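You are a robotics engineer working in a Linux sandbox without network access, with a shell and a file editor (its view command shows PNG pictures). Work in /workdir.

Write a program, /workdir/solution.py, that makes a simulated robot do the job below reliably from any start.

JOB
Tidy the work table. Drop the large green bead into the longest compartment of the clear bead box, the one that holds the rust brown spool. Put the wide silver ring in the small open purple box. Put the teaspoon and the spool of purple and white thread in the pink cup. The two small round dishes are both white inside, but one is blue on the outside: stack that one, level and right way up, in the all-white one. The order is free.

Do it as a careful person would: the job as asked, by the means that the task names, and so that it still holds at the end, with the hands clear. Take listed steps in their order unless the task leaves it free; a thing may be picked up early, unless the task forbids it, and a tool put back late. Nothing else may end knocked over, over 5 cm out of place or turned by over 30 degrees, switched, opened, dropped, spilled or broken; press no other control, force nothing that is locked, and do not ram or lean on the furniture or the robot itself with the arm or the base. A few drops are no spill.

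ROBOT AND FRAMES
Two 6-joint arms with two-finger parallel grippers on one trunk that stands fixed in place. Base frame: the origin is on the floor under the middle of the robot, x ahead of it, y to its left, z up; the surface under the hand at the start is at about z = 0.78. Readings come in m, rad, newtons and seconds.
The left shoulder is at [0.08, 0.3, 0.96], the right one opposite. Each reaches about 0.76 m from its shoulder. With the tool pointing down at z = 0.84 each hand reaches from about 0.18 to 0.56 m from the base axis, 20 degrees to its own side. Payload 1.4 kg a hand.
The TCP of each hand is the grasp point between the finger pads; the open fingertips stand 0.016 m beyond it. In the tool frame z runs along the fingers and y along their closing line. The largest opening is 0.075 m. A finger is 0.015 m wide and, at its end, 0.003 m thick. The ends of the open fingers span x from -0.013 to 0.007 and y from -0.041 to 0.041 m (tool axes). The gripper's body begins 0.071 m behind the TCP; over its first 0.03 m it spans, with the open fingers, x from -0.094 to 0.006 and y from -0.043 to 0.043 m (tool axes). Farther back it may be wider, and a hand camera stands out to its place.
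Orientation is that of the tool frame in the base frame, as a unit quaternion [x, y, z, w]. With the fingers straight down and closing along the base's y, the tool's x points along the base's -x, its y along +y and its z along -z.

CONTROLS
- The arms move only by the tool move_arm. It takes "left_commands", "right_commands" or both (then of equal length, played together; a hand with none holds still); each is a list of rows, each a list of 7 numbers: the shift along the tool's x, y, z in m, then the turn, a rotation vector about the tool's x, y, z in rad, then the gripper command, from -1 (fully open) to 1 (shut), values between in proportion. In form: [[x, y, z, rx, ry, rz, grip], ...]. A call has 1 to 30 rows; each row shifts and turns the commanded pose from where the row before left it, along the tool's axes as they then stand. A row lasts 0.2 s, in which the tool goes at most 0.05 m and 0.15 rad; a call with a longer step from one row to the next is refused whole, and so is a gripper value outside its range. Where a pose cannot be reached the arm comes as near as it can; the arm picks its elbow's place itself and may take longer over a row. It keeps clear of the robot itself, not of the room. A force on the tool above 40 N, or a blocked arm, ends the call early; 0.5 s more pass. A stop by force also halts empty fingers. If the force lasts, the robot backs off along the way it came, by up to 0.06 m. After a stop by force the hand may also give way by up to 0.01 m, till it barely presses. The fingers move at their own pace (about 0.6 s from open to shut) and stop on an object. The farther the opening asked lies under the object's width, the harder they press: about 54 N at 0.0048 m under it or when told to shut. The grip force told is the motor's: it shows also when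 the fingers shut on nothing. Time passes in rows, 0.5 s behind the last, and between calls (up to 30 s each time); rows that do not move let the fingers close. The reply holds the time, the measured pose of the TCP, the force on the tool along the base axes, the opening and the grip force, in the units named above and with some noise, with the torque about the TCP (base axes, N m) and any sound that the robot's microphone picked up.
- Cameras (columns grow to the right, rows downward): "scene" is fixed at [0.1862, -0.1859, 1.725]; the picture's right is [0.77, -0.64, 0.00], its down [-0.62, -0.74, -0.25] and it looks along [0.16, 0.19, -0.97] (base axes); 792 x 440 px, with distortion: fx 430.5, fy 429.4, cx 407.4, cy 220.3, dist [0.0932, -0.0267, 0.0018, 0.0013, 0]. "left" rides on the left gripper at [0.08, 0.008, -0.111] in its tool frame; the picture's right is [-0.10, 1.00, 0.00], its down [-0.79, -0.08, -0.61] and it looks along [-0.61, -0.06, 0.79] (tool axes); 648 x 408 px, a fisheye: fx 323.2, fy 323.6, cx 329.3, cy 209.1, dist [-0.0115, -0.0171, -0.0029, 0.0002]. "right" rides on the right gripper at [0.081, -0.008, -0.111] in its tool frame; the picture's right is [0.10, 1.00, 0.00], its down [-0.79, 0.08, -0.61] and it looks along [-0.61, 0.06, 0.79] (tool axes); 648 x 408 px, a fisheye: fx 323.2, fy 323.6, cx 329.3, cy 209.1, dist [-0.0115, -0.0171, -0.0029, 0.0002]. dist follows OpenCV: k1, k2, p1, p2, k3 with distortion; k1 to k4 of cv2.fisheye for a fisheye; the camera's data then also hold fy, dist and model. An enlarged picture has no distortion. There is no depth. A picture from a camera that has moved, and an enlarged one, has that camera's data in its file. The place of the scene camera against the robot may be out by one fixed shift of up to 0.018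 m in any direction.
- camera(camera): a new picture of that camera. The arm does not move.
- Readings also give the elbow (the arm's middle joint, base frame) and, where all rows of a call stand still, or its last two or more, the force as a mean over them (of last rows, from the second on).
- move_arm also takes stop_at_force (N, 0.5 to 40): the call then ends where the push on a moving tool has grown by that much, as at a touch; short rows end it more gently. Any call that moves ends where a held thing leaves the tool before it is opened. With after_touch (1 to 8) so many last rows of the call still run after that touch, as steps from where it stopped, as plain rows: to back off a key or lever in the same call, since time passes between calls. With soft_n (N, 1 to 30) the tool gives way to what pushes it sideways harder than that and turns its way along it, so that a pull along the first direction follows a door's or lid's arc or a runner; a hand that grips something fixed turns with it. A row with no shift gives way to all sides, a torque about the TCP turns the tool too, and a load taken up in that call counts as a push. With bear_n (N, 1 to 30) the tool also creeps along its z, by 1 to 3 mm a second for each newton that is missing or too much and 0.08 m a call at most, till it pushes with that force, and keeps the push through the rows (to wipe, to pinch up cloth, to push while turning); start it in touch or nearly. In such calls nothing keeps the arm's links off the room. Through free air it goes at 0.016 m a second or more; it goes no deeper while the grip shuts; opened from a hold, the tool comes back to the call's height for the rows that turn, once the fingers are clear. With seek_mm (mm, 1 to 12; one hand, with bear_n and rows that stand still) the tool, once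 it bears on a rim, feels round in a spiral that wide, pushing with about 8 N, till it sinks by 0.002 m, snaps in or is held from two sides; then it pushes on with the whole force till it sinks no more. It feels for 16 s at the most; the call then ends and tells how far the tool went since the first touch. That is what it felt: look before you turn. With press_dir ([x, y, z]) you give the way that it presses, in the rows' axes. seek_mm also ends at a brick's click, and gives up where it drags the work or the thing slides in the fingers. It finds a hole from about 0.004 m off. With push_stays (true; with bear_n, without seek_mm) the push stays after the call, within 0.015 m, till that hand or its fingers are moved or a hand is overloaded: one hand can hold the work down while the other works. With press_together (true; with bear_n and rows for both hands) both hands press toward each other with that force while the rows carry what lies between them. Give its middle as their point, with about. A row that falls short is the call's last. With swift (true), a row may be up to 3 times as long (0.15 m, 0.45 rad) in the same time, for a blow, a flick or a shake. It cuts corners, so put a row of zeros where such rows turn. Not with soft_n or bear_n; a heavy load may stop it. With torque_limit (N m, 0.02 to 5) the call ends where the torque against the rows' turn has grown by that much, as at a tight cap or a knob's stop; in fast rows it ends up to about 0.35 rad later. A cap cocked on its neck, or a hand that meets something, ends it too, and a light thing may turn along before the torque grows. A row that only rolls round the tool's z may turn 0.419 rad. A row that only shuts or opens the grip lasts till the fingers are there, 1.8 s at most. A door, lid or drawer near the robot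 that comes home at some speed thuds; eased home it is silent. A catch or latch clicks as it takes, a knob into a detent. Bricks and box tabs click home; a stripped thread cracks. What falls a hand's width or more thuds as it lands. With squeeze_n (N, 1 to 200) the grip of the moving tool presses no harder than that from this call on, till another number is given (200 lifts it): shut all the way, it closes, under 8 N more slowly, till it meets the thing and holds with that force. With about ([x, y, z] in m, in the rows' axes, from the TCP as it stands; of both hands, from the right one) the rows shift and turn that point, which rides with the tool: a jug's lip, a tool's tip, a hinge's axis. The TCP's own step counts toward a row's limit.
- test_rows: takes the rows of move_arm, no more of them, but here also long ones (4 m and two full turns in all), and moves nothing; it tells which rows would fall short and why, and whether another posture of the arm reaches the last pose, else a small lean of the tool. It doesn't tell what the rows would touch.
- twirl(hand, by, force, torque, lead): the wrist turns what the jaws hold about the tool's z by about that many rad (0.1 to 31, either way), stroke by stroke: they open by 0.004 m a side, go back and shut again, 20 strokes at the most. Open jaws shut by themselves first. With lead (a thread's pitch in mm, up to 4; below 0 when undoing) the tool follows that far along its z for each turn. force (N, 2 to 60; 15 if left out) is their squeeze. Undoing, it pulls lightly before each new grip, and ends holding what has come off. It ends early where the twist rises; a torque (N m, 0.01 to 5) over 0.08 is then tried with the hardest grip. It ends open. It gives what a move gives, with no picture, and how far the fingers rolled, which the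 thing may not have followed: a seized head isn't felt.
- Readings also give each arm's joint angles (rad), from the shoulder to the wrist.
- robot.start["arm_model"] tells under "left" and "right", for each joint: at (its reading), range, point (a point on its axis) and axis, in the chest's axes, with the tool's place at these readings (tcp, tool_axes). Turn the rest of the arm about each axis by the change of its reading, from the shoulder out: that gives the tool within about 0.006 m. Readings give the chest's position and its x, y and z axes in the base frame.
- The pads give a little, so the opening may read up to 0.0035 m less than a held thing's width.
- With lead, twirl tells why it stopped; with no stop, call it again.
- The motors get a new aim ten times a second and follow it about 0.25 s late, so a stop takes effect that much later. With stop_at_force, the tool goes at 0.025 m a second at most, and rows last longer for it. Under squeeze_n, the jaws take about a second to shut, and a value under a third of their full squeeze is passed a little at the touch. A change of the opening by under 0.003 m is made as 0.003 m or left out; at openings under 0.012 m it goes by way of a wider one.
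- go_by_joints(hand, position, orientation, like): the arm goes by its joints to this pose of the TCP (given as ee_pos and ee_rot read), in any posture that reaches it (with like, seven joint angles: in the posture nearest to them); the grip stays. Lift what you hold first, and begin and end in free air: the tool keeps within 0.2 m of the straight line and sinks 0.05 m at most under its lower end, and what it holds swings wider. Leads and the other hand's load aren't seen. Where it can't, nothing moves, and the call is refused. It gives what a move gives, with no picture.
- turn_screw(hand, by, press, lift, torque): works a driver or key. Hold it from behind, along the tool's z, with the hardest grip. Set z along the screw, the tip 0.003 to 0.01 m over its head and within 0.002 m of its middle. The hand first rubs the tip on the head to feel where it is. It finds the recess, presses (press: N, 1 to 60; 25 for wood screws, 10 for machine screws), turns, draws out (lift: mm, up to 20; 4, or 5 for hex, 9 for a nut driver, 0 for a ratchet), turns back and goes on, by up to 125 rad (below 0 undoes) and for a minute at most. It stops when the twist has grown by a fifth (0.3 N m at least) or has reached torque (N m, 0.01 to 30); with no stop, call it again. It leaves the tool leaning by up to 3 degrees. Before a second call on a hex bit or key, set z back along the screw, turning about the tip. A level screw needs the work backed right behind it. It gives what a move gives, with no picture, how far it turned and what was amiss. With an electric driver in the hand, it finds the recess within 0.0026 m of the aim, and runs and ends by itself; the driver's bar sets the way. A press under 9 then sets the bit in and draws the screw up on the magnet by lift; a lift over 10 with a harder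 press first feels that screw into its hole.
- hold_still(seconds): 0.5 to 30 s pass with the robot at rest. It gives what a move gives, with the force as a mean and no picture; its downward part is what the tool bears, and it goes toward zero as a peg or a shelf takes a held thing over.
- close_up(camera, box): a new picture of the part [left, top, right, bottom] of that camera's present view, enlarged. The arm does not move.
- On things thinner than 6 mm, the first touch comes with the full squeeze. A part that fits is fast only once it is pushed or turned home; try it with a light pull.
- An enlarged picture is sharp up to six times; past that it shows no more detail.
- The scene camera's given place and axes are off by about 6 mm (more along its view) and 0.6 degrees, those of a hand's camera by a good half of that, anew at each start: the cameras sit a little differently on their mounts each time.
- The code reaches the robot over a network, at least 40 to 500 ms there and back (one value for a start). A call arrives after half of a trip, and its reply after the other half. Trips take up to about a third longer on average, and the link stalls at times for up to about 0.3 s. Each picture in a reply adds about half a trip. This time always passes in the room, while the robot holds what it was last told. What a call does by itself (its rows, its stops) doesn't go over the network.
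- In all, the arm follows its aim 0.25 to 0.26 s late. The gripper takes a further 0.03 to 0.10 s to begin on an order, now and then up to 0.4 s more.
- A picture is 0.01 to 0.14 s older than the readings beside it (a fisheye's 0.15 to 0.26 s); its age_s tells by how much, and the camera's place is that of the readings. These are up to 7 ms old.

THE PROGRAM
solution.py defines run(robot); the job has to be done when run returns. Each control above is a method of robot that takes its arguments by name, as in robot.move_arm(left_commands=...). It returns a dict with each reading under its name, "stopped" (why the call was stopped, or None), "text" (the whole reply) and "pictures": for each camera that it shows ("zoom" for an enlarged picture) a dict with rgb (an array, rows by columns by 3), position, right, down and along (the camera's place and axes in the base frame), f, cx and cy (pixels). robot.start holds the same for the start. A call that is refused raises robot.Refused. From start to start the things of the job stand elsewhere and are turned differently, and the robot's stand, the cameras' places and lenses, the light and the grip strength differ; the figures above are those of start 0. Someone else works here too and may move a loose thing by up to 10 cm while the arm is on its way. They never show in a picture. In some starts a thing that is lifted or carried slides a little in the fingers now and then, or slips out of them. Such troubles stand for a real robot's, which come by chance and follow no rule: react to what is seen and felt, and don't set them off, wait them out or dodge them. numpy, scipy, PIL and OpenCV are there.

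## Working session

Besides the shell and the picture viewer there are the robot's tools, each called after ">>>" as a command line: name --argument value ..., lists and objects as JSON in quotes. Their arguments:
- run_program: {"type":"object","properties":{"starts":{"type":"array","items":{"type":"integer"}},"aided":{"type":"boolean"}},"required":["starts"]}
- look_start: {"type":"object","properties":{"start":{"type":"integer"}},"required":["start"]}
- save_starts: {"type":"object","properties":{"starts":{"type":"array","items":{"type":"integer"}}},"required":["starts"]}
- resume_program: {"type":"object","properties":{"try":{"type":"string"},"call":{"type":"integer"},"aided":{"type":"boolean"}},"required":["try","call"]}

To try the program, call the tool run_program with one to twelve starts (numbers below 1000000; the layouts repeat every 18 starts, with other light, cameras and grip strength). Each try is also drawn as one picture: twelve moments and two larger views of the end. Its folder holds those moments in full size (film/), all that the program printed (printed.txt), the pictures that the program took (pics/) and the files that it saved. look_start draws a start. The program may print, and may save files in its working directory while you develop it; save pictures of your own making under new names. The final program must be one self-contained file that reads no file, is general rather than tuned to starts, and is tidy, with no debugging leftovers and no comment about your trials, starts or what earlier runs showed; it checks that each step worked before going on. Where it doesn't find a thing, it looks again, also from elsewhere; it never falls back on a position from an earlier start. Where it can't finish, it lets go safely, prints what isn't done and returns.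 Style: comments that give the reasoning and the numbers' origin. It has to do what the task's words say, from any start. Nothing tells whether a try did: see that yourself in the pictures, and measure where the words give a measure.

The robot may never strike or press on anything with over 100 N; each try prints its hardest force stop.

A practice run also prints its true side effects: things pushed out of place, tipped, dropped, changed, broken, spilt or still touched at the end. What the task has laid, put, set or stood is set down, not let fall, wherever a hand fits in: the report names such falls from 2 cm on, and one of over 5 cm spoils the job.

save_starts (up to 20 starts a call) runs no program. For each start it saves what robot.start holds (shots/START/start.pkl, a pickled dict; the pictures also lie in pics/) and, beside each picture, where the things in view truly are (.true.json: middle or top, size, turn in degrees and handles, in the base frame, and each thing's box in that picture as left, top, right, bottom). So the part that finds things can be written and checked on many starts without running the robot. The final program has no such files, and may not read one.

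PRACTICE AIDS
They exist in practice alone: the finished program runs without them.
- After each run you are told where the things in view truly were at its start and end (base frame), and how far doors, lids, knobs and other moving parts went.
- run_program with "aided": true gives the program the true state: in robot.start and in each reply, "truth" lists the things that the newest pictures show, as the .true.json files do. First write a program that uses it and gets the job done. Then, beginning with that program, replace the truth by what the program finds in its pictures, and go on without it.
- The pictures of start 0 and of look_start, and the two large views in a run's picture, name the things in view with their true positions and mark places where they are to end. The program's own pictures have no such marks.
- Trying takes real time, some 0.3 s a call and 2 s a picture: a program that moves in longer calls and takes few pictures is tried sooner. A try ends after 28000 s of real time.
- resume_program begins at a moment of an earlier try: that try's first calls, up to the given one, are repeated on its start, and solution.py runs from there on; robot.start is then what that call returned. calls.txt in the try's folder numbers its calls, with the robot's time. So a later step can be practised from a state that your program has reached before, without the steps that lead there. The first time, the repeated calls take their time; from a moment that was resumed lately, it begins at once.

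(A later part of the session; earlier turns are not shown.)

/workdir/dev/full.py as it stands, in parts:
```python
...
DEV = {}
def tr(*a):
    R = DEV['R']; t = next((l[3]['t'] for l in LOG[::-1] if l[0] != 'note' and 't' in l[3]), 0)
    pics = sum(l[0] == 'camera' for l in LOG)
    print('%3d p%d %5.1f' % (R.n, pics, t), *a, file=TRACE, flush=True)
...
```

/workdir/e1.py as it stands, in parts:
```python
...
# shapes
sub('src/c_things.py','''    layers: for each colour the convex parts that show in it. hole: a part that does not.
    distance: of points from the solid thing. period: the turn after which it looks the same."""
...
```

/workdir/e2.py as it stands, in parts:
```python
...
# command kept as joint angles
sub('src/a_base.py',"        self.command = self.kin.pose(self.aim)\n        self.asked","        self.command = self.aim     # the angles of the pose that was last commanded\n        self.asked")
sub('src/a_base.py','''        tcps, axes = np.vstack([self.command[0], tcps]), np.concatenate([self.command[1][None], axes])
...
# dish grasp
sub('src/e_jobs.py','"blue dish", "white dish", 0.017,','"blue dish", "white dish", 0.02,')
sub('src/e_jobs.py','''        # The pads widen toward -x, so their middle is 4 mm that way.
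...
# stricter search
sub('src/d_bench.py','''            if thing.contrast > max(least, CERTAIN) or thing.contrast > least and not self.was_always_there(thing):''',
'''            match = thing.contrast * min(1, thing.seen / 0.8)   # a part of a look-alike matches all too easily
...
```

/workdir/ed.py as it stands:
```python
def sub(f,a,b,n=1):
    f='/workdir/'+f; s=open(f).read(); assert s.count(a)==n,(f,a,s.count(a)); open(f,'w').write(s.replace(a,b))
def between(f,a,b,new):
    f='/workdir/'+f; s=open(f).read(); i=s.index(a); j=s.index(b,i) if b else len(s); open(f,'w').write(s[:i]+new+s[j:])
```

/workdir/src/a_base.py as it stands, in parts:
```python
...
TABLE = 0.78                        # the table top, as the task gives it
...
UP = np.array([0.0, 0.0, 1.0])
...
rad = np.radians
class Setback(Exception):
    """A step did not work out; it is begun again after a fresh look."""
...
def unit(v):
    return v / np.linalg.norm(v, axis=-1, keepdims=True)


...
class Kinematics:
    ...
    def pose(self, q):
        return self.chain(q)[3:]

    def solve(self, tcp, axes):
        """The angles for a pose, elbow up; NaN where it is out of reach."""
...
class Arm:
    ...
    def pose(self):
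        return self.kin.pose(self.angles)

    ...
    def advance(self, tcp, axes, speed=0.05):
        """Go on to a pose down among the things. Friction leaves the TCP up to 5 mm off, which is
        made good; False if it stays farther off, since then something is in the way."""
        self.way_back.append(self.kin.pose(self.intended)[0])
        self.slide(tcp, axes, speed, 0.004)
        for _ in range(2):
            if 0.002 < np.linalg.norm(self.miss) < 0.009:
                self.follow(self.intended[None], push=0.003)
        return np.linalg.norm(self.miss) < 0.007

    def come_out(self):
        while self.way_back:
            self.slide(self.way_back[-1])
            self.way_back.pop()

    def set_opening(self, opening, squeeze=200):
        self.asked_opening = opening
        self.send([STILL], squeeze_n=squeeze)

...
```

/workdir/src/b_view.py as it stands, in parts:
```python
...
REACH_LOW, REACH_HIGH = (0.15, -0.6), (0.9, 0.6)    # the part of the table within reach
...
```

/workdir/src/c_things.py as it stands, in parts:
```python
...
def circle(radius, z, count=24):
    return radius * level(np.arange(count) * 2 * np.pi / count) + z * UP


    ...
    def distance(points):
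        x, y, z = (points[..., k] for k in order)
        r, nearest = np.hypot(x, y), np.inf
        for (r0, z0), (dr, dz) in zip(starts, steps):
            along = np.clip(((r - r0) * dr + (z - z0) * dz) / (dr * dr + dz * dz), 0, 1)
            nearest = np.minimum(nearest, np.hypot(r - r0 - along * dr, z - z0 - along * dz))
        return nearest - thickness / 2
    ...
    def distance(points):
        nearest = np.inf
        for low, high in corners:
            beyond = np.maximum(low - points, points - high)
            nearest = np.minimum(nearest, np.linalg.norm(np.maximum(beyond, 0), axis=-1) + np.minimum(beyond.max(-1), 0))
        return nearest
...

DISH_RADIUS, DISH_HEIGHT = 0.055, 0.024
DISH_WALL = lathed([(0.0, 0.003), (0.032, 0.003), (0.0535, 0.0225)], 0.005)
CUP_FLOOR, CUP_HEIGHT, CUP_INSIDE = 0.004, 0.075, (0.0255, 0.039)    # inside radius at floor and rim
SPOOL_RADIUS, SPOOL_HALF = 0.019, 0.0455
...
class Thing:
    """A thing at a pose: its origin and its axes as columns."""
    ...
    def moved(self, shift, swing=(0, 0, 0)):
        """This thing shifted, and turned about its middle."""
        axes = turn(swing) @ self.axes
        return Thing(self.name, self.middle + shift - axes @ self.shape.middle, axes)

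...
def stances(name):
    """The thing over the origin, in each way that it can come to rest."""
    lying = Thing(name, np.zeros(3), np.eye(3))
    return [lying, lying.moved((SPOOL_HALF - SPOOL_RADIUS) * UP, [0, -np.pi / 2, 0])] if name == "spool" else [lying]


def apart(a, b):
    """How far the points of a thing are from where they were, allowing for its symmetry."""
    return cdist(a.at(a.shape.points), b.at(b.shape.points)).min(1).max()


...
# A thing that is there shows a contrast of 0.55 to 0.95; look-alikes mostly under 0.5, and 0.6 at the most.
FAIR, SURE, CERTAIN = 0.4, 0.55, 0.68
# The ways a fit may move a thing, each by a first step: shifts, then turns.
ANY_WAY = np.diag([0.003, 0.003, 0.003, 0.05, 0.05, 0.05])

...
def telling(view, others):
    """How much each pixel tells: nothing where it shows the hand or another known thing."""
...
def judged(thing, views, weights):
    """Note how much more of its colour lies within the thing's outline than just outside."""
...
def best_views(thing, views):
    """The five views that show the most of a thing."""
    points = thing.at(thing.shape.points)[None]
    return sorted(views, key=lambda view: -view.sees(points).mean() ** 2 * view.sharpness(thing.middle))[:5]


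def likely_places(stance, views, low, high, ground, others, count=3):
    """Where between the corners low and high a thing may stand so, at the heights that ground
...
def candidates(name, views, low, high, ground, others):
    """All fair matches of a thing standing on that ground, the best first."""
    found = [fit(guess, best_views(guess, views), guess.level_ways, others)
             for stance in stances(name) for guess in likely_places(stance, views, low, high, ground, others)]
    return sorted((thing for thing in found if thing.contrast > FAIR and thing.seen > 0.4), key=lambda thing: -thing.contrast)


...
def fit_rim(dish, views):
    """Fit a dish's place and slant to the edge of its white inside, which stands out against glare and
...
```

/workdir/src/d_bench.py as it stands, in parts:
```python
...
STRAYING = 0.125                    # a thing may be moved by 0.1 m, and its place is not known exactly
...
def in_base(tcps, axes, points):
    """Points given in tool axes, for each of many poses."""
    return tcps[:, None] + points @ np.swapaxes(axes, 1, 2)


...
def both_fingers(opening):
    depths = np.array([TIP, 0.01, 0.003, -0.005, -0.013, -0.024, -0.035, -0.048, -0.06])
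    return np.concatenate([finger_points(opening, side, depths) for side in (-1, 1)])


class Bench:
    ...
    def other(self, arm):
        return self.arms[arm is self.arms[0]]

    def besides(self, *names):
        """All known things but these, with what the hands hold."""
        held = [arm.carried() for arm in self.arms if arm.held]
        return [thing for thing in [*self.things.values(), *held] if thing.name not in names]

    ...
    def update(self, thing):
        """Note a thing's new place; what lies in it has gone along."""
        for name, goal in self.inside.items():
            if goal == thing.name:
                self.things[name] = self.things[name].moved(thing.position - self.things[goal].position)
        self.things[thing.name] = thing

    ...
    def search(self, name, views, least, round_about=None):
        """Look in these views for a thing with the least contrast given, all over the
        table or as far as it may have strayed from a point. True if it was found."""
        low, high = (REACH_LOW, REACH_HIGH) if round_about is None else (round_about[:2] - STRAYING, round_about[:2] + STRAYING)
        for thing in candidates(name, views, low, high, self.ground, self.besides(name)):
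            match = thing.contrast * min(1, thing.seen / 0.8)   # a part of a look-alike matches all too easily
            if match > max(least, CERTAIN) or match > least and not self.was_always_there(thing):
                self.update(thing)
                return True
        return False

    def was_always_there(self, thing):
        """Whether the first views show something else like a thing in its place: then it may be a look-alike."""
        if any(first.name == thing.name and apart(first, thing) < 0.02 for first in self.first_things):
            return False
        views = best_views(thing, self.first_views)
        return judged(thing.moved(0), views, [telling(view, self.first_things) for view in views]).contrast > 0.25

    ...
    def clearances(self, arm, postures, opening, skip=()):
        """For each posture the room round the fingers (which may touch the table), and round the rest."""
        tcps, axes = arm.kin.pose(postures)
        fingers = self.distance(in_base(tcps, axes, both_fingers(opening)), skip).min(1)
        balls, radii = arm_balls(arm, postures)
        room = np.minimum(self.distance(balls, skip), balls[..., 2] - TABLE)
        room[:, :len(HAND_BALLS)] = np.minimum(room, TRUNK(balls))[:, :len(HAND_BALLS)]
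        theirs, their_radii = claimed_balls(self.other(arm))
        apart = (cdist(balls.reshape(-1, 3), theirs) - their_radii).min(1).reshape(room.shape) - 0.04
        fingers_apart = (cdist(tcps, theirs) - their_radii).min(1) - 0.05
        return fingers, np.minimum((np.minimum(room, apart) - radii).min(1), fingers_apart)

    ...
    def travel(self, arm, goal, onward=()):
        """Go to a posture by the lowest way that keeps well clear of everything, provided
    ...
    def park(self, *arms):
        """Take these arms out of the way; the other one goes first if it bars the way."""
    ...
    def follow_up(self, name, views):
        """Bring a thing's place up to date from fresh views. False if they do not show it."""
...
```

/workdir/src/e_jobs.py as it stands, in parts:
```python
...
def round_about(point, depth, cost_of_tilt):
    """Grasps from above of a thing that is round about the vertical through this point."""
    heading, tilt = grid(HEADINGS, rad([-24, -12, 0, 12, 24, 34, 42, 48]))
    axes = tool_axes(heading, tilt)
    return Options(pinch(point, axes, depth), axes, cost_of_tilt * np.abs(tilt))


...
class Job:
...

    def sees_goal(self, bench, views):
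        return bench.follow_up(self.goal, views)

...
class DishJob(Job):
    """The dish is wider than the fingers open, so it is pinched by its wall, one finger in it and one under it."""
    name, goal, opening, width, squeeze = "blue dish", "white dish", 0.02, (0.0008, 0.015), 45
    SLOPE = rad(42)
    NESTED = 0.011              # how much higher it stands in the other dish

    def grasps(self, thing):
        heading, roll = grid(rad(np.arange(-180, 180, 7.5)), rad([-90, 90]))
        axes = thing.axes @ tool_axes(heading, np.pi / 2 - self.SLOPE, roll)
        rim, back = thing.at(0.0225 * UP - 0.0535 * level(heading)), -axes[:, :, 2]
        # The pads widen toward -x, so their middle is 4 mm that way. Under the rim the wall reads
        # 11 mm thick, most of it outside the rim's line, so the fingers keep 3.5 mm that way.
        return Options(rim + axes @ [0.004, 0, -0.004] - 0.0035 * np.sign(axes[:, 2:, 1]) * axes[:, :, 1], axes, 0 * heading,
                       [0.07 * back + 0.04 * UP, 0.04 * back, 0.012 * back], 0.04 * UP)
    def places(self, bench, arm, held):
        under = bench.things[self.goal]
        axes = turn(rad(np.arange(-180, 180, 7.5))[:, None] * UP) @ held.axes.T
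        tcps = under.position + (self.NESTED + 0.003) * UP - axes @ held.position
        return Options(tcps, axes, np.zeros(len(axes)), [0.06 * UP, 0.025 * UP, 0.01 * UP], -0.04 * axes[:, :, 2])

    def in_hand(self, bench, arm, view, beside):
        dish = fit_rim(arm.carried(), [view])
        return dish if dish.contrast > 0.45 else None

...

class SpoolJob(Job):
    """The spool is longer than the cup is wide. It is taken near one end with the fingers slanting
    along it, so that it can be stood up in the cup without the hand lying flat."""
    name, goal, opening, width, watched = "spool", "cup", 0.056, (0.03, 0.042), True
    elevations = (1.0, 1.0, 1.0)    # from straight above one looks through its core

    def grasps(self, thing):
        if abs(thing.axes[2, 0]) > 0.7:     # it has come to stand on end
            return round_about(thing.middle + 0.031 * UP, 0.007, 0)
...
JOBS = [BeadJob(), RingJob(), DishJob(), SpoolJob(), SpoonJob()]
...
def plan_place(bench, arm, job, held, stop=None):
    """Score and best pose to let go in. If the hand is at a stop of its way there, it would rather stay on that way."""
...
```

```bash
cd /workdir && cat ed.py && python3 - <<'E'
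from ed import *
sub('src/a_base.py','''        """Go on to a pose down among the things. Friction leaves the TCP up to 5 mm off, which is
        made good; False if it stays farther off, since then something is in the way."""''','''        """Go on to a pose down among the things. Friction leaves the TCP up to a centimetre off, which
        is made good; False if it stays off, since then something is in the way."""''')
sub('src/a_base.py','''        for _ in range(2):
            if 0.002 < np.linalg.norm(self.miss) < 0.009:
''','''        for close_enough in (0.002, 0.002, 0.004):
            if close_enough < np.linalg.norm(self.miss) < 0.012:
''')
E
cat src/b_view.py | sed -n 1,175p
```

```text
def sub(f,a,b,n=1):
    f='/workdir/'+f; s=open(f).read(); assert s.count(a)==n,(f,a,s.count(a)); open(f,'w').write(s.replace(a,b))
def between(f,a,b,new):
    f='/workdir/'+f; s=open(f).read(); i=s.index(a); j=s.index(b,i) if b else len(s); open(f,'w').write(s[:i]+new+s[j:])
# ------------------------------------------------------------------ seeing

# Tints of the things, as View.balanced_colours gives them; several where shade changes them.
TINTS = {
    "wood": [(0.0, 0.0)], "grey": [(-0.13, 0.18)], "green": [(-0.62, -0.15), (-0.45, -0.08)],
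    "pink": [(0.12, 0.31), (0.21, 0.24)], "mat": [(0.40, 0.53)], "rust": [(0.44, 0.11), (0.55, 0.0)],
    "purple": [(0.06, 0.66), (0.16, 0.87), (0.16, 0.60)], "thread": [(-0.08, 0.42), (-0.07, 0.54)],
    "navy": [(-0.5, 0.58), (-0.35, 0.45)], "yellow": [(0.1, -0.4), (0.25, -0.6)]}


def above_surround(image, clear):
    steps = np.clip(image * clear * 100 + 128, 0, 255).astype(np.uint8)
    return image - (cv2.medianBlur(steps, 81).astype(np.float32) - 127.5) / 100


def camera_pose(arm, angles, seat_position, seat_axes):
    """True place and axes (right, down, along as columns) of a hand's camera, and of its tool."""
    tcp, tool = arm.kin.pose(angles + arm.offsets)
    return tcp + apply(tool, seat_position + arm.mount[3:]), tool @ turn(arm.mount[:3]) @ seat_axes, tcp, tool


class View:
    """One picture of a hand's fisheye camera, with the place it was taken from."""

    def __init__(self, arm, picture):
        self.arm, self.rgb = arm, picture["rgb"]
        self.focal = np.array([picture["f"], picture["fy"]])
        self.middle = np.array([picture["cx"], picture["cy"]])
        self.lens = np.append(picture["dist"][::-1], 1.0)
        self.angles, self.opening = arm.read_angles, arm.opening
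        tcp, tool = arm.kin.pose(self.angles)
        self.seat = ((picture["position"] - tcp + arm.kin.shift) @ tool,
                     tool.T @ np.array([picture["right"], picture["down"], picture["along"]]).T)
        self.play = np.zeros(6)     # what the joints' backlash adds in this one picture
        self.place()
        self.tint, self.light = self.balanced_colours()
        self.classes = {}

    def balanced_colours(self):
        """Each pixel's tint (log red and log blue over green) and log brightness, with
        the wood as zero: that takes out the camera's cast and exposure."""
        smooth = cv2.GaussianBlur(self.rgb.astype(np.float32), (0, 0), 0.8) + 8
        hue, saturation, value = cv2.split(cv2.cvtColor(smooth, cv2.COLOR_RGB2HSV))
        wood = self.clear & (hue > 20) & (hue < 55) & (saturation > 0.1) & (saturation < 0.4) & (value > 70)
        if wood.sum() > 4000 or self.arm.wood is None:
            self.arm.wood = np.median(smooth[wood if wood.any() else self.clear], 0)
        logs = np.log(smooth / self.arm.wood)
        return logs[..., ::2] - logs[..., 1:2], logs.mean(2)

    def colour(self, name):
        """For each pixel how surely it is of this colour, from 0 to 1."""
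        if not self.classes:
            weights = {key: sum(np.exp(-((self.tint - np.float32(tint)) ** 2).sum(2) / (2 * 0.07 ** 2))
                                for tint in tints) for key, tints in TINTS.items()}
            total = sum(weights.values()) + 1e-12
            self.classes = {key: weight / total for key, weight in weights.items()}
            lit = np.clip((self.light + 0.75) / 0.3, 0, 1)
            grey = self.classes.pop("grey")
            # Bare metal has no colour of its own; it is paler or brighter than what lies round it.
            paler = self.tint @ np.float32([-0.58, 0.81])
            shine = above_surround(paler, self.clear) / 0.2 + np.maximum(above_surround(self.light, self.clear), 0) / 0.6
            # On purple or on the mat, all that is grey stands out.
            ground = self.classes["purple"] + self.classes["mat"]
            shine = np.maximum(shine, ground - above_surround(ground, self.clear))
            self.classes.update(white=grey * lit, black=(grey + self.classes["navy"]) * (1 - lit),
                                silver=np.clip(shine, 0, 1) * (grey + self.classes["wood"]),
                                spool=self.classes["thread"] + self.classes["yellow"])     # its core is yellow
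            # Through the clear box shows whatever it holds; dark and blue lie both in it and beside it.
            self.classes["clear"] = 1 - self.classes["mat"] - self.classes["wood"] - np.maximum(
                self.classes["navy"], self.classes["black"]) / 2
        return self.classes[name]

    def take_changes_for(self, colour, earlier):
        """Let this colour be whatever differs from all these earlier views from the same stand.
        Shadows change the light alone, and over wide patches."""
        self.colour(colour)
        change = np.min([np.hypot(np.linalg.norm(self.tint - view.tint, axis=2) / 0.12,
                                  above_surround(self.light - view.light, self.clear) / 0.2) for view in earlier], 0)
        self.classes[colour] = np.clip(change - 0.15, 0, 1).astype(np.float32)

    def place(self):
        """Work out the true poses by what is known of the arm's errors now."""
        self.position, self.axes, self.tcp, self.tool = camera_pose(self.arm, self.angles + self.play, *self.seat)
        self.clear = self.clear_of_hand()

    def pixels(self, points):
        return self.pixels_of_rays((points - self.position) @ self.axes)

    def pixels_of_rays(self, rays):
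        side = np.hypot(rays[..., 0], rays[..., 1]) + 1e-9
        angle = np.minimum(np.arctan2(side, rays[..., 2]), 1.5)
        scale = angle * np.polyval(self.lens, angle ** 2) / side
        return self.middle + self.focal * rays[..., :2] * scale[..., None]

    def rays(self, pixels):
        """Unit rays through pixels, in the camera's axes."""
        flat = (pixels - self.middle) / self.focal
        size = np.linalg.norm(flat, axis=-1, keepdims=True) + 1e-9
        angle = size
        for _ in range(6):
            angle = size / np.polyval(self.lens, angle ** 2)
        return np.concatenate([flat / size * np.sin(angle), np.cos(angle)], -1)

    def on_plane(self, pixels, height):
        return meet_plane(self.position, self.rays(pixels) @ self.axes.T, height)

    def from_tool(self, points):
        return self.tcp + points @ self.tool.T

    def clear_of_hand(self):
        """The pixels that show neither the hand itself nor the lens's black corners."""
        rows, columns = self.rgb.shape[:2]
        clear = np.zeros((rows, columns), np.uint8)
        cv2.circle(clear, tuple(map(int, self.middle)), int(self.focal[0]) - 3, 1, -1)
        body = [np.stack(grid([-0.097, 0.008], [y, y + 0.025], [-0.055, -0.08, -0.1, -0.15]), -1)
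                for y in np.arange(-0.075, 0.07, 0.025)]
        return clear.astype(bool) & ~self.covered([self.from_tool(part) for part in finger_slices(self.opening) + body])

    def covered(self, parts):
        """The pixels that show these convex parts, and three more all round."""
        mask = np.zeros(self.rgb.shape[:2], np.uint8)
        for part in parts:
            cv2.fillConvexPoly(mask, cv2.convexHull(self.pixels(part).astype(np.int32)), 1)
        return cv2.dilate(mask, np.ones((7, 7), np.uint8)) > 0

    def sample(self, image, points):
        """The values of an image of this view where these points (a 2-D array of them) show."""
        return cv2.remap(image, self.pixels(points).astype(np.float32), None, cv2.INTER_LINEAR)

    def sharpness(self, points):
        """About how many pixels show a square millimetre of a level surface at these points."""
        away = self.position - points
        return away[..., 2] / np.linalg.norm(away, axis=-1) ** 3 * (self.focal[0] / 1000) ** 2

    def sees(self, points):
        return self.sample(self.clear.astype(np.float32), points) > 0.99


def meet_plane(origin, rays, height):
    return origin + rays * ((height - origin[..., 2]) / np.minimum(rays[..., 2], -0.05))[..., None]


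def plane_points(low, high, step, height):
    """A level grid of points; its first index runs along x, its second along y."""
    x, y = np.meshgrid(np.arange(low[0], high[0], step), np.arange(low[1], high[1], step), indexing="ij")
    return np.stack([x, y, np.full_like(x, height)], -1)


def overhead(views, images, points, weights):
    """The mean of one image for each view at these points; a sharper view counts more."""
    shares = [view.sample(weight.astype(np.float32), points) * view.sharpness(points) for view, weight in zip(views, weights)]
    total = sum(view.sample(image, points) * share for view, image, share in zip(views, images, shares))
    return (total / (sum(shares) + 0.5)).astype(np.float32)


# ------------------------------------------------------------------ calibrating

REACH_LOW, REACH_HIGH = (0.15, -0.6), (0.9, 0.6)    # the part of the table within reach


def fingertip_pixels(views):
    """Where the two open fingertips show. They stay put and dark in all pictures
    of a hand while what lies behind them changes."""
    view = views[0]
    image = np.percentile([v.rgb.max(2) for v in views], 70, axis=0).astype(np.float32)
    tips = []
    for expected in view.pixels(view.from_tool(TIP_MARKS)):
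        # The mount's error of some 3 mm moves a tip by up to 25 pixels.
        corner = np.round(expected).astype(int) - 30
        patch = cv2.resize(image[corner[1]:corner[1] + 70, corner[0]:corner[0] + 60], None,
                           fx=4, fy=4, interpolation=cv2.INTER_CUBIC)
        dark = patch < (np.median(patch[:30]) + np.percentile(patch[-30:], 10)) / 2
        _, labels, stats, _ = cv2.connectedComponentsWithStats(dark.astype(np.uint8))
        rows, columns = np.nonzero(labels == 1 + np.argmax(stats[1:, cv2.CC_STAT_AREA]))
        end = rows < rows.min() + 10
```

```bash
cd /workdir && python3 - <<'E'
from ed import *
sub('src/d_bench.py','''        low, high = (REACH_LOW, REACH_HIGH) if round_about is None else (round_about[:2] - STRAYING, round_about[:2] + STRAYING)
        for thing in''','''        low, high = (REACH_LOW, REACH_HIGH) if round_about is None else (round_about[:2] - STRAYING, round_about[:2] + STRAYING)
        if name == "blue dish":
            return self.search_dish(views, low, high)
        for thing in''')
sub('src/d_bench.py','''    def was_always_there(self, thing):''','''    def search_dish(self, views, low, high):
        """The blue dish is looked for by its rim, since after a slip it may lie aslant, and on the white one too."""
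        whites = [thing for thing in self.things.values() if thing.name == "white dish"]
        guesses = likely_places(stances("blue dish")[0], views, low, high, self.ground, self.besides("blue dish"))
        guesses += [Thing("blue dish", white.position + offset, np.eye(3)) for white in whites for offset in circle(0.03, NESTED, 6)]
        for rim in sorted((fit_rim(guess, best_views(guess, views)[:2]) for guess in guesses), key=lambda rim: -rim.contrast):
            if rim.contrast > RIM_SEEN and all(apart(rim, white) > 0.007 for white in whites):
                if judged(rim, views, [telling(view, []) for view in views]).contrast > 0.25:
                    self.update(rim)
                    return True
        return False

    def was_always_there(self, thing):''')
sub('src/d_bench.py','''        """For each posture the room round the fingers (which may touch the table), and round the rest."""
        tcps, axes = arm.kin.pose(postures)
        fingers = self.distance(in_base(tcps, axes, both_fingers(opening)), skip).min(1)
''','''        """For each posture the room round the fingers, and round the rest. The fingers may touch
        the table, so for them it counts as a centimetre lower."""
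        tcps, axes = arm.kin.pose(postures)
        points = in_base(tcps, axes, both_fingers(opening))
        fingers = np.minimum(self.distance(points, skip), points[..., 2] - TABLE + 0.01).min(1)
''')
sub('src/c_things.py','''DISH_RADIUS, DISH_HEIGHT = 0.055, 0.024
''','''DISH_RADIUS, DISH_HEIGHT = 0.055, 0.024
NESTED = 0.011                      # how much higher one dish stands in the other
''')
sub('src/c_things.py','''FAIR, SURE, CERTAIN = 0.4, 0.55, 0.68
''','''FAIR, SURE, CERTAIN = 0.4, 0.55, 0.68
RIM_SEEN = 0.45                     # a dish shows an edge round 0.7 to 0.95 of its rim, less behind the fingers
''')
sub('src/e_jobs.py','''    NESTED = 0.011              # how much higher it stands in the other dish
''','')
s=open('src/e_jobs.py').read().replace('self.NESTED','NESTED').replace('contrast > 0.45','contrast > RIM_SEEN'); open('src/e_jobs.py','w').write(s)
between('src/e_jobs.py','''    def sees_goal(self, bench, views):
        """The upper dish''','class SpoolJob','''    @staticmethod
    def stacked(rim, under):
        """Whether a rim is level, and as high as that of a dish in the one under it."""
        return rim.contrast > RIM_SEEN and rim.axes[2, 2] > np.cos(rad(6)) and abs(rim.position[2] - under.position[2] - NESTED) < 0.006

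    def sees_goal(self, bench, views):
        """The upper dish hides the lower one, so the stack is known by its rim's height."""
        under = bench.things[self.goal]
        old = under.position
        for rim in candidates(self.name, views, old[:2] - STRAYING, old[:2] + STRAYING, lambda points: old[2] + NESTED, []):
            rim = fit_rim(rim, views)
            if self.stacked(rim, under):
                if np.linalg.norm((rim.position - old)[:2]) > 0.02:
                    bench.things[self.goal] = under.moved((rim.position - old) * [1, 1, 0])
                return True
        return bench.follow_up(self.goal, views)

    def resting(self, bench, views):
        under = bench.things[self.goal]
        dish = fit_rim(Thing(self.name, under.position + NESTED * UP, np.eye(3)), views)
        return dish if self.stacked(dish, under) and np.linalg.norm((dish.position - under.position)[:2]) < 0.012 else None


''')
E
cat > dev/dropdish.py <<'E'

# test: let the dish fall at an offset from the white dish
JOBS[:] = [DishJob()]
_put = put
def put(bench, arm, job):
    if not DEV.get('dropped'):
        DEV['dropped'] = 1
        off = DROP[int(bench.things['white dish'].position[0] * 1000) % len(DROP)]
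        arm.come_out(); bench.park(bench.other(arm))
        place = plan_place(bench, arm, job, arm.held)[1]
        back = unit((arm.pose[0] - place.tcps) * [1, 1, 0])
        place.tcps = place.tcps + off * back + 0.01 * UP
        place.way = [place.way[0]]; place.go = place.way[0]
        bench.travel(arm, arm.kin.solve(place.tcps + 0.06 * UP, place.axes))
        tr('DROP at', off)
        arm.set_opening(0.04); arm.set_opening(0.0, 45)
        raise Setback('test drop')
    return _put(bench, arm, job)
DROP = [0.025, 0.04, 0.055, 0.07]
E
./build.sh dev/full.py dev/dropdish.py
```

```text
2193 solution.py
```

>>> run_program --starts '[10,0,3,7]' --aided true

```text
start 10: the program ran to its end; ended at 448 s after 230 calls; force stops 0; side effects: none; picture: runs/023_start10/film.png
truly, at the start (base frame, m): large green ceramic bead middle [0.442, 0.18, 0.787], turned -60.0 degrees; long cell of the bead box top [0.71, 0.05, 0.786], turned -90.0 degrees; wide silver ring middle [0.403, 0.137, 0.783], turned 86.0 degrees; flat bracelet box middle [0.501, 0.07, 0.793], turned 99.0 degrees; bead spoon middle [0.342, -0.063, 0.787], turned 59.0 degrees; weighing cup middle [0.507, -0.152, 0.818], turned -177.0 degrees; spool of purple and white waxed thread middle [0.35, -0.205, 0.799], turned 20.0 degrees; dish for finished pieces middle [0.708, -0.235, 0.814], turned -90.0 degrees; trinket dish middle [0.471, -0.345, 0.792], turned 98.0 degrees; bead scale tare button middle [0.604, -0.29, 0.803], slid to -0.0 (shut 0.0, open 0.002); start key of the ultrasonic cleaner middle [0.633, -0.44, 0.831], slid to -0.0 (shut 0.0, open 0.002); bead scale middle [0.69, -0.235, 0.793], turned -90.0 degrees; silver flower link middle [0.661, 0.157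, 0.787], turned -10.0 degrees; silver flower link middle [0.659, 0.149, 0.789], turned -114.0 degrees; silver flower link middle [0.658, 0.135, 0.787], turned -48.0 degrees; silver flower link middle [0.672, 0.156, 0.788], turned -42.0 degrees
truly, at the end (base frame, m): large green ceramic bead middle [0.442, 0.18, 0.787], turned -60.0 degrees; long cell of the bead box top [0.71, 0.05, 0.786], turned -90.0 degrees; wide silver ring middle [0.403, 0.137, 0.783], turned 86.0 degrees; flat bracelet box middle [0.501, 0.07, 0.793], turned 99.0 degrees; bead spoon middle [0.342, -0.063, 0.787], turned 59.0 degrees; weighing cup middle [0.507, -0.152, 0.818], turned -177.0 degrees; spool of purple and white waxed thread middle [0.35, -0.205, 0.799], turned 20.0 degrees; dish for finished pieces middle [0.473, -0.342, 0.803], turned -134.0 degrees; trinket dish middle [0.469, -0.343, 0.792], turned 97.0 degrees; brass bangle middle [0.43, 0.65, 0.784], turned -90.0 degrees; lid middle [0.615, -0.59, 0.874], turned -90.0 degrees; jar of wooden beads middle [0.615, -0.59, 0.829], turned -90.0 degrees; lid middle [0.615, -0.685, 0.874], turned -90.0 degrees; start key of the ultrasonic cleaner middle [0.633, -0.44, 0.831], slid to -0.0 (shut 0.0, open 0.002); mould of pink resin gel middle [0.605, 0.65, 0.788], turned -90.0 degrees; jar of turquoise glass beads middle [0.615, -0.685, 0.829], turned -90.0 degrees
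truly, parts that move: bead scale tare button slides from 0 (shut) to 2 (open) mm: -0 at the start, -0 to -0 on the way, -0 at the end; start key of the ultrasonic cleaner slides from 0 (shut) to 2 (open) mm: -0 at the start, -0 to -0 on the way, -0 at the end; start key of the UV lamp slides from 0 (shut) to 2 (open) mm: -0 at the start, -0 to -0 on the way, -0 at the end; lid of the ultrasonic cleaner turns from 0 (shut) to 102 (open) degrees: -0 at the start, -0 to -0 on the way, -0 at the end; tray of the UV lamp slides from 0 (shut) to 92 (open) mm: 0 at the start, 0 to 0 on the way, 0 at the end
Setback with the blue dish: the fingers have not closed on the blue dish.
Setback with the blue dish: no hand can take the blue dish where it lies.
Setback with the blue dish: no hand can take the blue dish where it lies.
Setback with the blue dish: no hand can take the blue dish where it lies.
Setback with the blue dish: the right arm was stopped: stopped in row 7 (right hand): the held thing left the tool; the commanded pose is now the measured one.
Setback with the blue dish: no hand can take the blue dish where it lies.
Setback with the blue dish: no hand can take the blue dish where it lies.
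Setback with the blue dish: no hand can take the blue dish where it lies.
Setback with the blue dish: test drop.
The blue dish is in the white dish.
calls 230 cpu 65

start 0: the program ran to its end; ended at 198 s after 113 calls; force stops 0; side effects: none; picture: runs/023_start0/film.png
truly, at the start (base frame, m): large green ceramic bead middle [0.419, 0.223, 0.787], turned -47.0 degrees; long cell of the bead box top [0.66, 0.15, 0.786], turned -90.0 degrees; wide silver ring middle [0.439, 0.352, 0.783], turned 33.0 degrees; flat bracelet box middle [0.338, 0.222, 0.793], turned -162.0 degrees; bead spoon middle [0.318, 0.094, 0.787], turned -19.0 degrees; weighing cup middle [0.462, -0.003, 0.818], turned -85.0 degrees; spool of purple and white waxed thread middle [0.334, -0.011, 0.799], turned 95.0 degrees; dish for finished pieces middle [0.658, -0.135, 0.814], turned -90.0 degrees; trinket dish middle [0.338, -0.169, 0.792], turned -166.0 degrees; start key of the ultrasonic cleaner middle [0.583, -0.34, 0.831], slid to -0.0 (shut 0.0, open 0.002); bead scale tare button middle [0.554, -0.19, 0.803], slid to -0.0 (shut 0.0, open 0.002); silver flower link middle [0.609, 0.249, 0.789], turned -114.0 degrees; silver flower link middle [0.608, 0.235, 0.787], turned -48.0 degrees; silver flower link middle [0.622, 0.256, 0.788], turned -42.0 degrees; lid middle [0.565, -0.49, 0.874], turned -90.0 degrees; jar of wooden beads middle [0.565, -0.49, 0.829], turned -90.0 degrees
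truly, at the end (base frame, m): large green ceramic bead middle [0.419, 0.223, 0.787], turned -47.0 degrees; long cell of the bead box top [0.66, 0.15, 0.786], turned -90.0 degrees; wide silver ring middle [0.439, 0.352, 0.783], turned 33.0 degrees; flat bracelet box middle [0.338, 0.222, 0.793], turned -162.0 degrees; bead spoon middle [0.318, 0.094, 0.787], turned -19.0 degrees; weighing cup middle [0.462, -0.003, 0.818], turned -85.0 degrees; spool of purple and white waxed thread middle [0.334, -0.011, 0.799], turned 95.0 degrees; dish for finished pieces middle [0.33, -0.172, 0.803], turned -17.0 degrees; trinket dish middle [0.33, -0.177, 0.792], turned -167.0 degrees; lid middle [0.565, -0.49, 0.874], turned -90.0 degrees; lid middle [0.565, -0.585, 0.874], turned -90.0 degrees; jar of wooden beads middle [0.565, -0.49, 0.829], turned -90.0 degrees; jar of turquoise glass beads middle [0.565, -0.585, 0.829], turned -90.0 degrees; start key of the UV lamp middle [0.615, 0.575, 0.869], slid to -0.0 (shut 0.0, open 0.002); start key of the ultrasonic cleaner middle [0.583, -0.34, 0.831], slid to -0.0 (shut 0.0, open 0.002); tray of the UV lamp middle [0.615, 0.615, 0.802], slid to 0.0 (shut 0.0, open 0.092)
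truly, parts that move: start key of the ultrasonic cleaner slides from 0 (shut) to 2 (open) mm: -0 at the start, -0 to -0 on the way, -0 at the end; bead scale tare button slides from 0 (shut) to 2 (open) mm: -0 at the start, -0 to -0 on the way, -0 at the end; lid of the ultrasonic cleaner turns from 0 (shut) to 102 (open) degrees: -0 at the start, -0 to -0 on the way, -0 at the end; start key of the UV lamp slides from 0 (shut) to 2 (open) mm: -0 at the start, -0 to -0 on the way, -0 at the end; tray of the UV lamp slides from 0 (shut) to 92 (open) mm: 0 at the start, 0 to 0 on the way, 0 at the end
Setback with the blue dish: test drop.
The blue dish is in the white dish.
calls 113 cpu 45

start 3: the program ran to its end; ended at 289 s after 166 calls; force stops 0; side effects: none; picture: runs/023_start3/film.png
truly, at the start (base frame, m): large green ceramic bead middle [0.524, 0.173, 0.787], turned -119.0 degrees; long cell of the bead box top [0.71, 0.05, 0.786], turned -90.0 degrees; wide silver ring middle [0.464, 0.306, 0.783], turned -63.0 degrees; flat bracelet box middle [0.387, 0.19, 0.793], turned 83.0 degrees; bead spoon middle [0.396, 0.009, 0.787], turned -178.0 degrees; weighing cup middle [0.507, -0.092, 0.818], turned -94.0 degrees; spool of purple and white waxed thread middle [0.407, -0.144, 0.799], turned 104.0 degrees; dish for finished pieces middle [0.708, -0.235, 0.814], turned -90.0 degrees; trinket dish middle [0.448, -0.39, 0.792], turned 179.0 degrees; bead scale tare button middle [0.604, -0.29, 0.803], slid to -0.0 (shut 0.0, open 0.002); start key of the ultrasonic cleaner middle [0.633, -0.44, 0.831], slid to -0.0 (shut 0.0, open 0.002); bead scale middle [0.69, -0.235, 0.793], turned -90.0 degrees; silver flower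 link middle [0.659, 0.149, 0.789], turned -114.0 degrees; start key of the UV lamp middle [0.665, 0.475, 0.869], slid to -0.0 (shut 0.0, open 0.002); silver flower link middle [0.658, 0.135, 0.787], turned -48.0 degrees; silver flower link middle [0.672, 0.156, 0.788], turned -42.0 degrees
truly, at the end (base frame, m): large green ceramic bead middle [0.524, 0.173, 0.787], turned -119.0 degrees; long cell of the bead box top [0.71, 0.05, 0.786], turned -90.0 degrees; wide silver ring middle [0.464, 0.306, 0.783], turned -63.0 degrees; flat bracelet box middle [0.387, 0.19, 0.793], turned 83.0 degrees; bead spoon middle [0.396, 0.009, 0.787], turned -178.0 degrees; weighing cup middle [0.507, -0.092, 0.818], turned -94.0 degrees; spool of purple and white waxed thread middle [0.407, -0.144, 0.799], turned 104.0 degrees; dish for finished pieces middle [0.445, -0.393, 0.803], turned -170.0 degrees; trinket dish middle [0.448, -0.39, 0.792], turned -180.0 degrees; brass bangle middle [0.43, 0.65, 0.784], turned -90.0 degrees; lid middle [0.615, -0.59, 0.874], turned -90.0 degrees; jar of wooden beads middle [0.615, -0.59, 0.829], turned -90.0 degrees; lid middle [0.615, -0.685, 0.874], turned -90.0 degrees; start key of the ultrasonic cleaner middle [0.633, -0.44, 0.831], slid to -0.0 (shut 0.0, open 0.002); mould of pink resin gel middle [0.605, 0.65, 0.788], turned -90.0 degrees; jar of turquoise glass beads middle [0.615, -0.685, 0.829], turned -90.0 degrees
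truly, parts that move: bead scale tare button slides from 0 (shut) to 2 (open) mm: -0 at the start, -0 to -0 on the way, -0 at the end; start key of the ultrasonic cleaner slides from 0 (shut) to 2 (open) mm: -0 at the start, -0 to -0 on the way, -0 at the end; start key of the UV lamp slides from 0 (shut) to 2 (open) mm: -0 at the start, -0 to -0 on the way, -0 at the end; lid of the ultrasonic cleaner turns from 0 (shut) to 102 (open) degrees: -0 at the start, -0 to -0 on the way, -0 at the end
Setback with the blue dish: the right arm was stopped: stopped in row 7 (right hand): the held thing left the tool; the commanded pose is now the measured one.
Setback with the blue dish: no hand can take the blue dish where it lies.
Setback with the blue dish: no hand can take the blue dish where it lies.
Setback with the blue dish: no hand can take the blue dish where it lies.
Setback with the blue dish: the right arm was stopped: stopped in row 8 (right hand): the held thing left the tool; the commanded pose is now the measured one.
The blue dish is in the white dish.
calls 166 cpu 53

start 7: the program ran to its end; ended at 239 s after 121 calls; force stops 0; side effects: none; picture: runs/023_start7/film.png
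truly, at the start (base frame, m): large green ceramic bead middle [0.592, 0.144, 0.787], turned 160.0 degrees; long cell of the bead box top [0.76, 0.2, 0.786], turned -90.0 degrees; wide silver ring middle [0.515, 0.29, 0.783], turned 28.0 degrees; flat bracelet box middle [0.5, 0.206, 0.793], turned 108.0 degrees; bead spoon middle [0.364, 0.226, 0.787], turned 94.0 degrees; weighing cup middle [0.423, 0.039, 0.818], turned 104.0 degrees; spool of purple and white waxed thread middle [0.537, -0.048, 0.799], turned -37.0 degrees; dish for finished pieces middle [0.758, -0.085, 0.814], turned -90.0 degrees; trinket dish middle [0.497, -0.232, 0.792], turned 66.0 degrees; start key of the ultrasonic cleaner middle [0.683, -0.29, 0.831], slid to -0.0 (shut 0.0, open 0.002); lid middle [0.665, -0.44, 0.874], turned -90.0 degrees; jar of wooden beads middle [0.665, -0.44, 0.829], turned -90.0 degrees; bead scale tare button middle [0.654, -0.14, 0.803], slid to -0.0 (shut 0.0, open 0.002); silver flower link middle [0.709, 0.299, 0.789], turned -114.0 degrees; silver flower link middle [0.708, 0.285, 0.787], turned -48.0 degrees; silver flower link middle [0.711, 0.307, 0.787], turned -10.0 degrees
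truly, at the end (base frame, m): large green ceramic bead middle [0.592, 0.144, 0.787], turned 160.0 degrees; long cell of the bead box top [0.76, 0.2, 0.786], turned -90.0 degrees; wide silver ring middle [0.515, 0.29, 0.783], turned 28.0 degrees; flat bracelet box middle [0.5, 0.206, 0.793], turned 108.0 degrees; bead spoon middle [0.364, 0.226, 0.787], turned 94.0 degrees; weighing cup middle [0.423, 0.039, 0.818], turned 104.0 degrees; spool of purple and white waxed thread middle [0.537, -0.048, 0.799], turned -37.0 degrees; dish for finished pieces middle [0.498, -0.236, 0.803], turned -127.0 degrees; trinket dish middle [0.496, -0.232, 0.792], turned 66.0 degrees; brass bangle middle [0.48, 0.8, 0.784], turned -90.0 degrees; lid middle [0.665, -0.535, 0.874], turned -90.0 degrees; lid middle [0.665, -0.44, 0.874], turned -90.0 degrees; jar of turquoise glass beads middle [0.665, -0.535, 0.829], turned -90.0 degrees; jar of wooden beads middle [0.665, -0.44, 0.829], turned -90.0 degrees
truly, parts that move: start key of the ultrasonic cleaner slides from 0 (shut) to 2 (open) mm: -0 at the start, -0 to -0 on the way, -0 at the end; bead scale tare button slides from 0 (shut) to 2 (open) mm: -0 at the start, -0 to -0 on the way, -0 at the end; lid of the ultrasonic cleaner turns from 0 (shut) to 102 (open) degrees: -0 at the start, -0 to -0 on the way, -0 at the end
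Setback with the blue dish: test drop.
The blue dish is in the white dish.
calls 121 cpu 46
```

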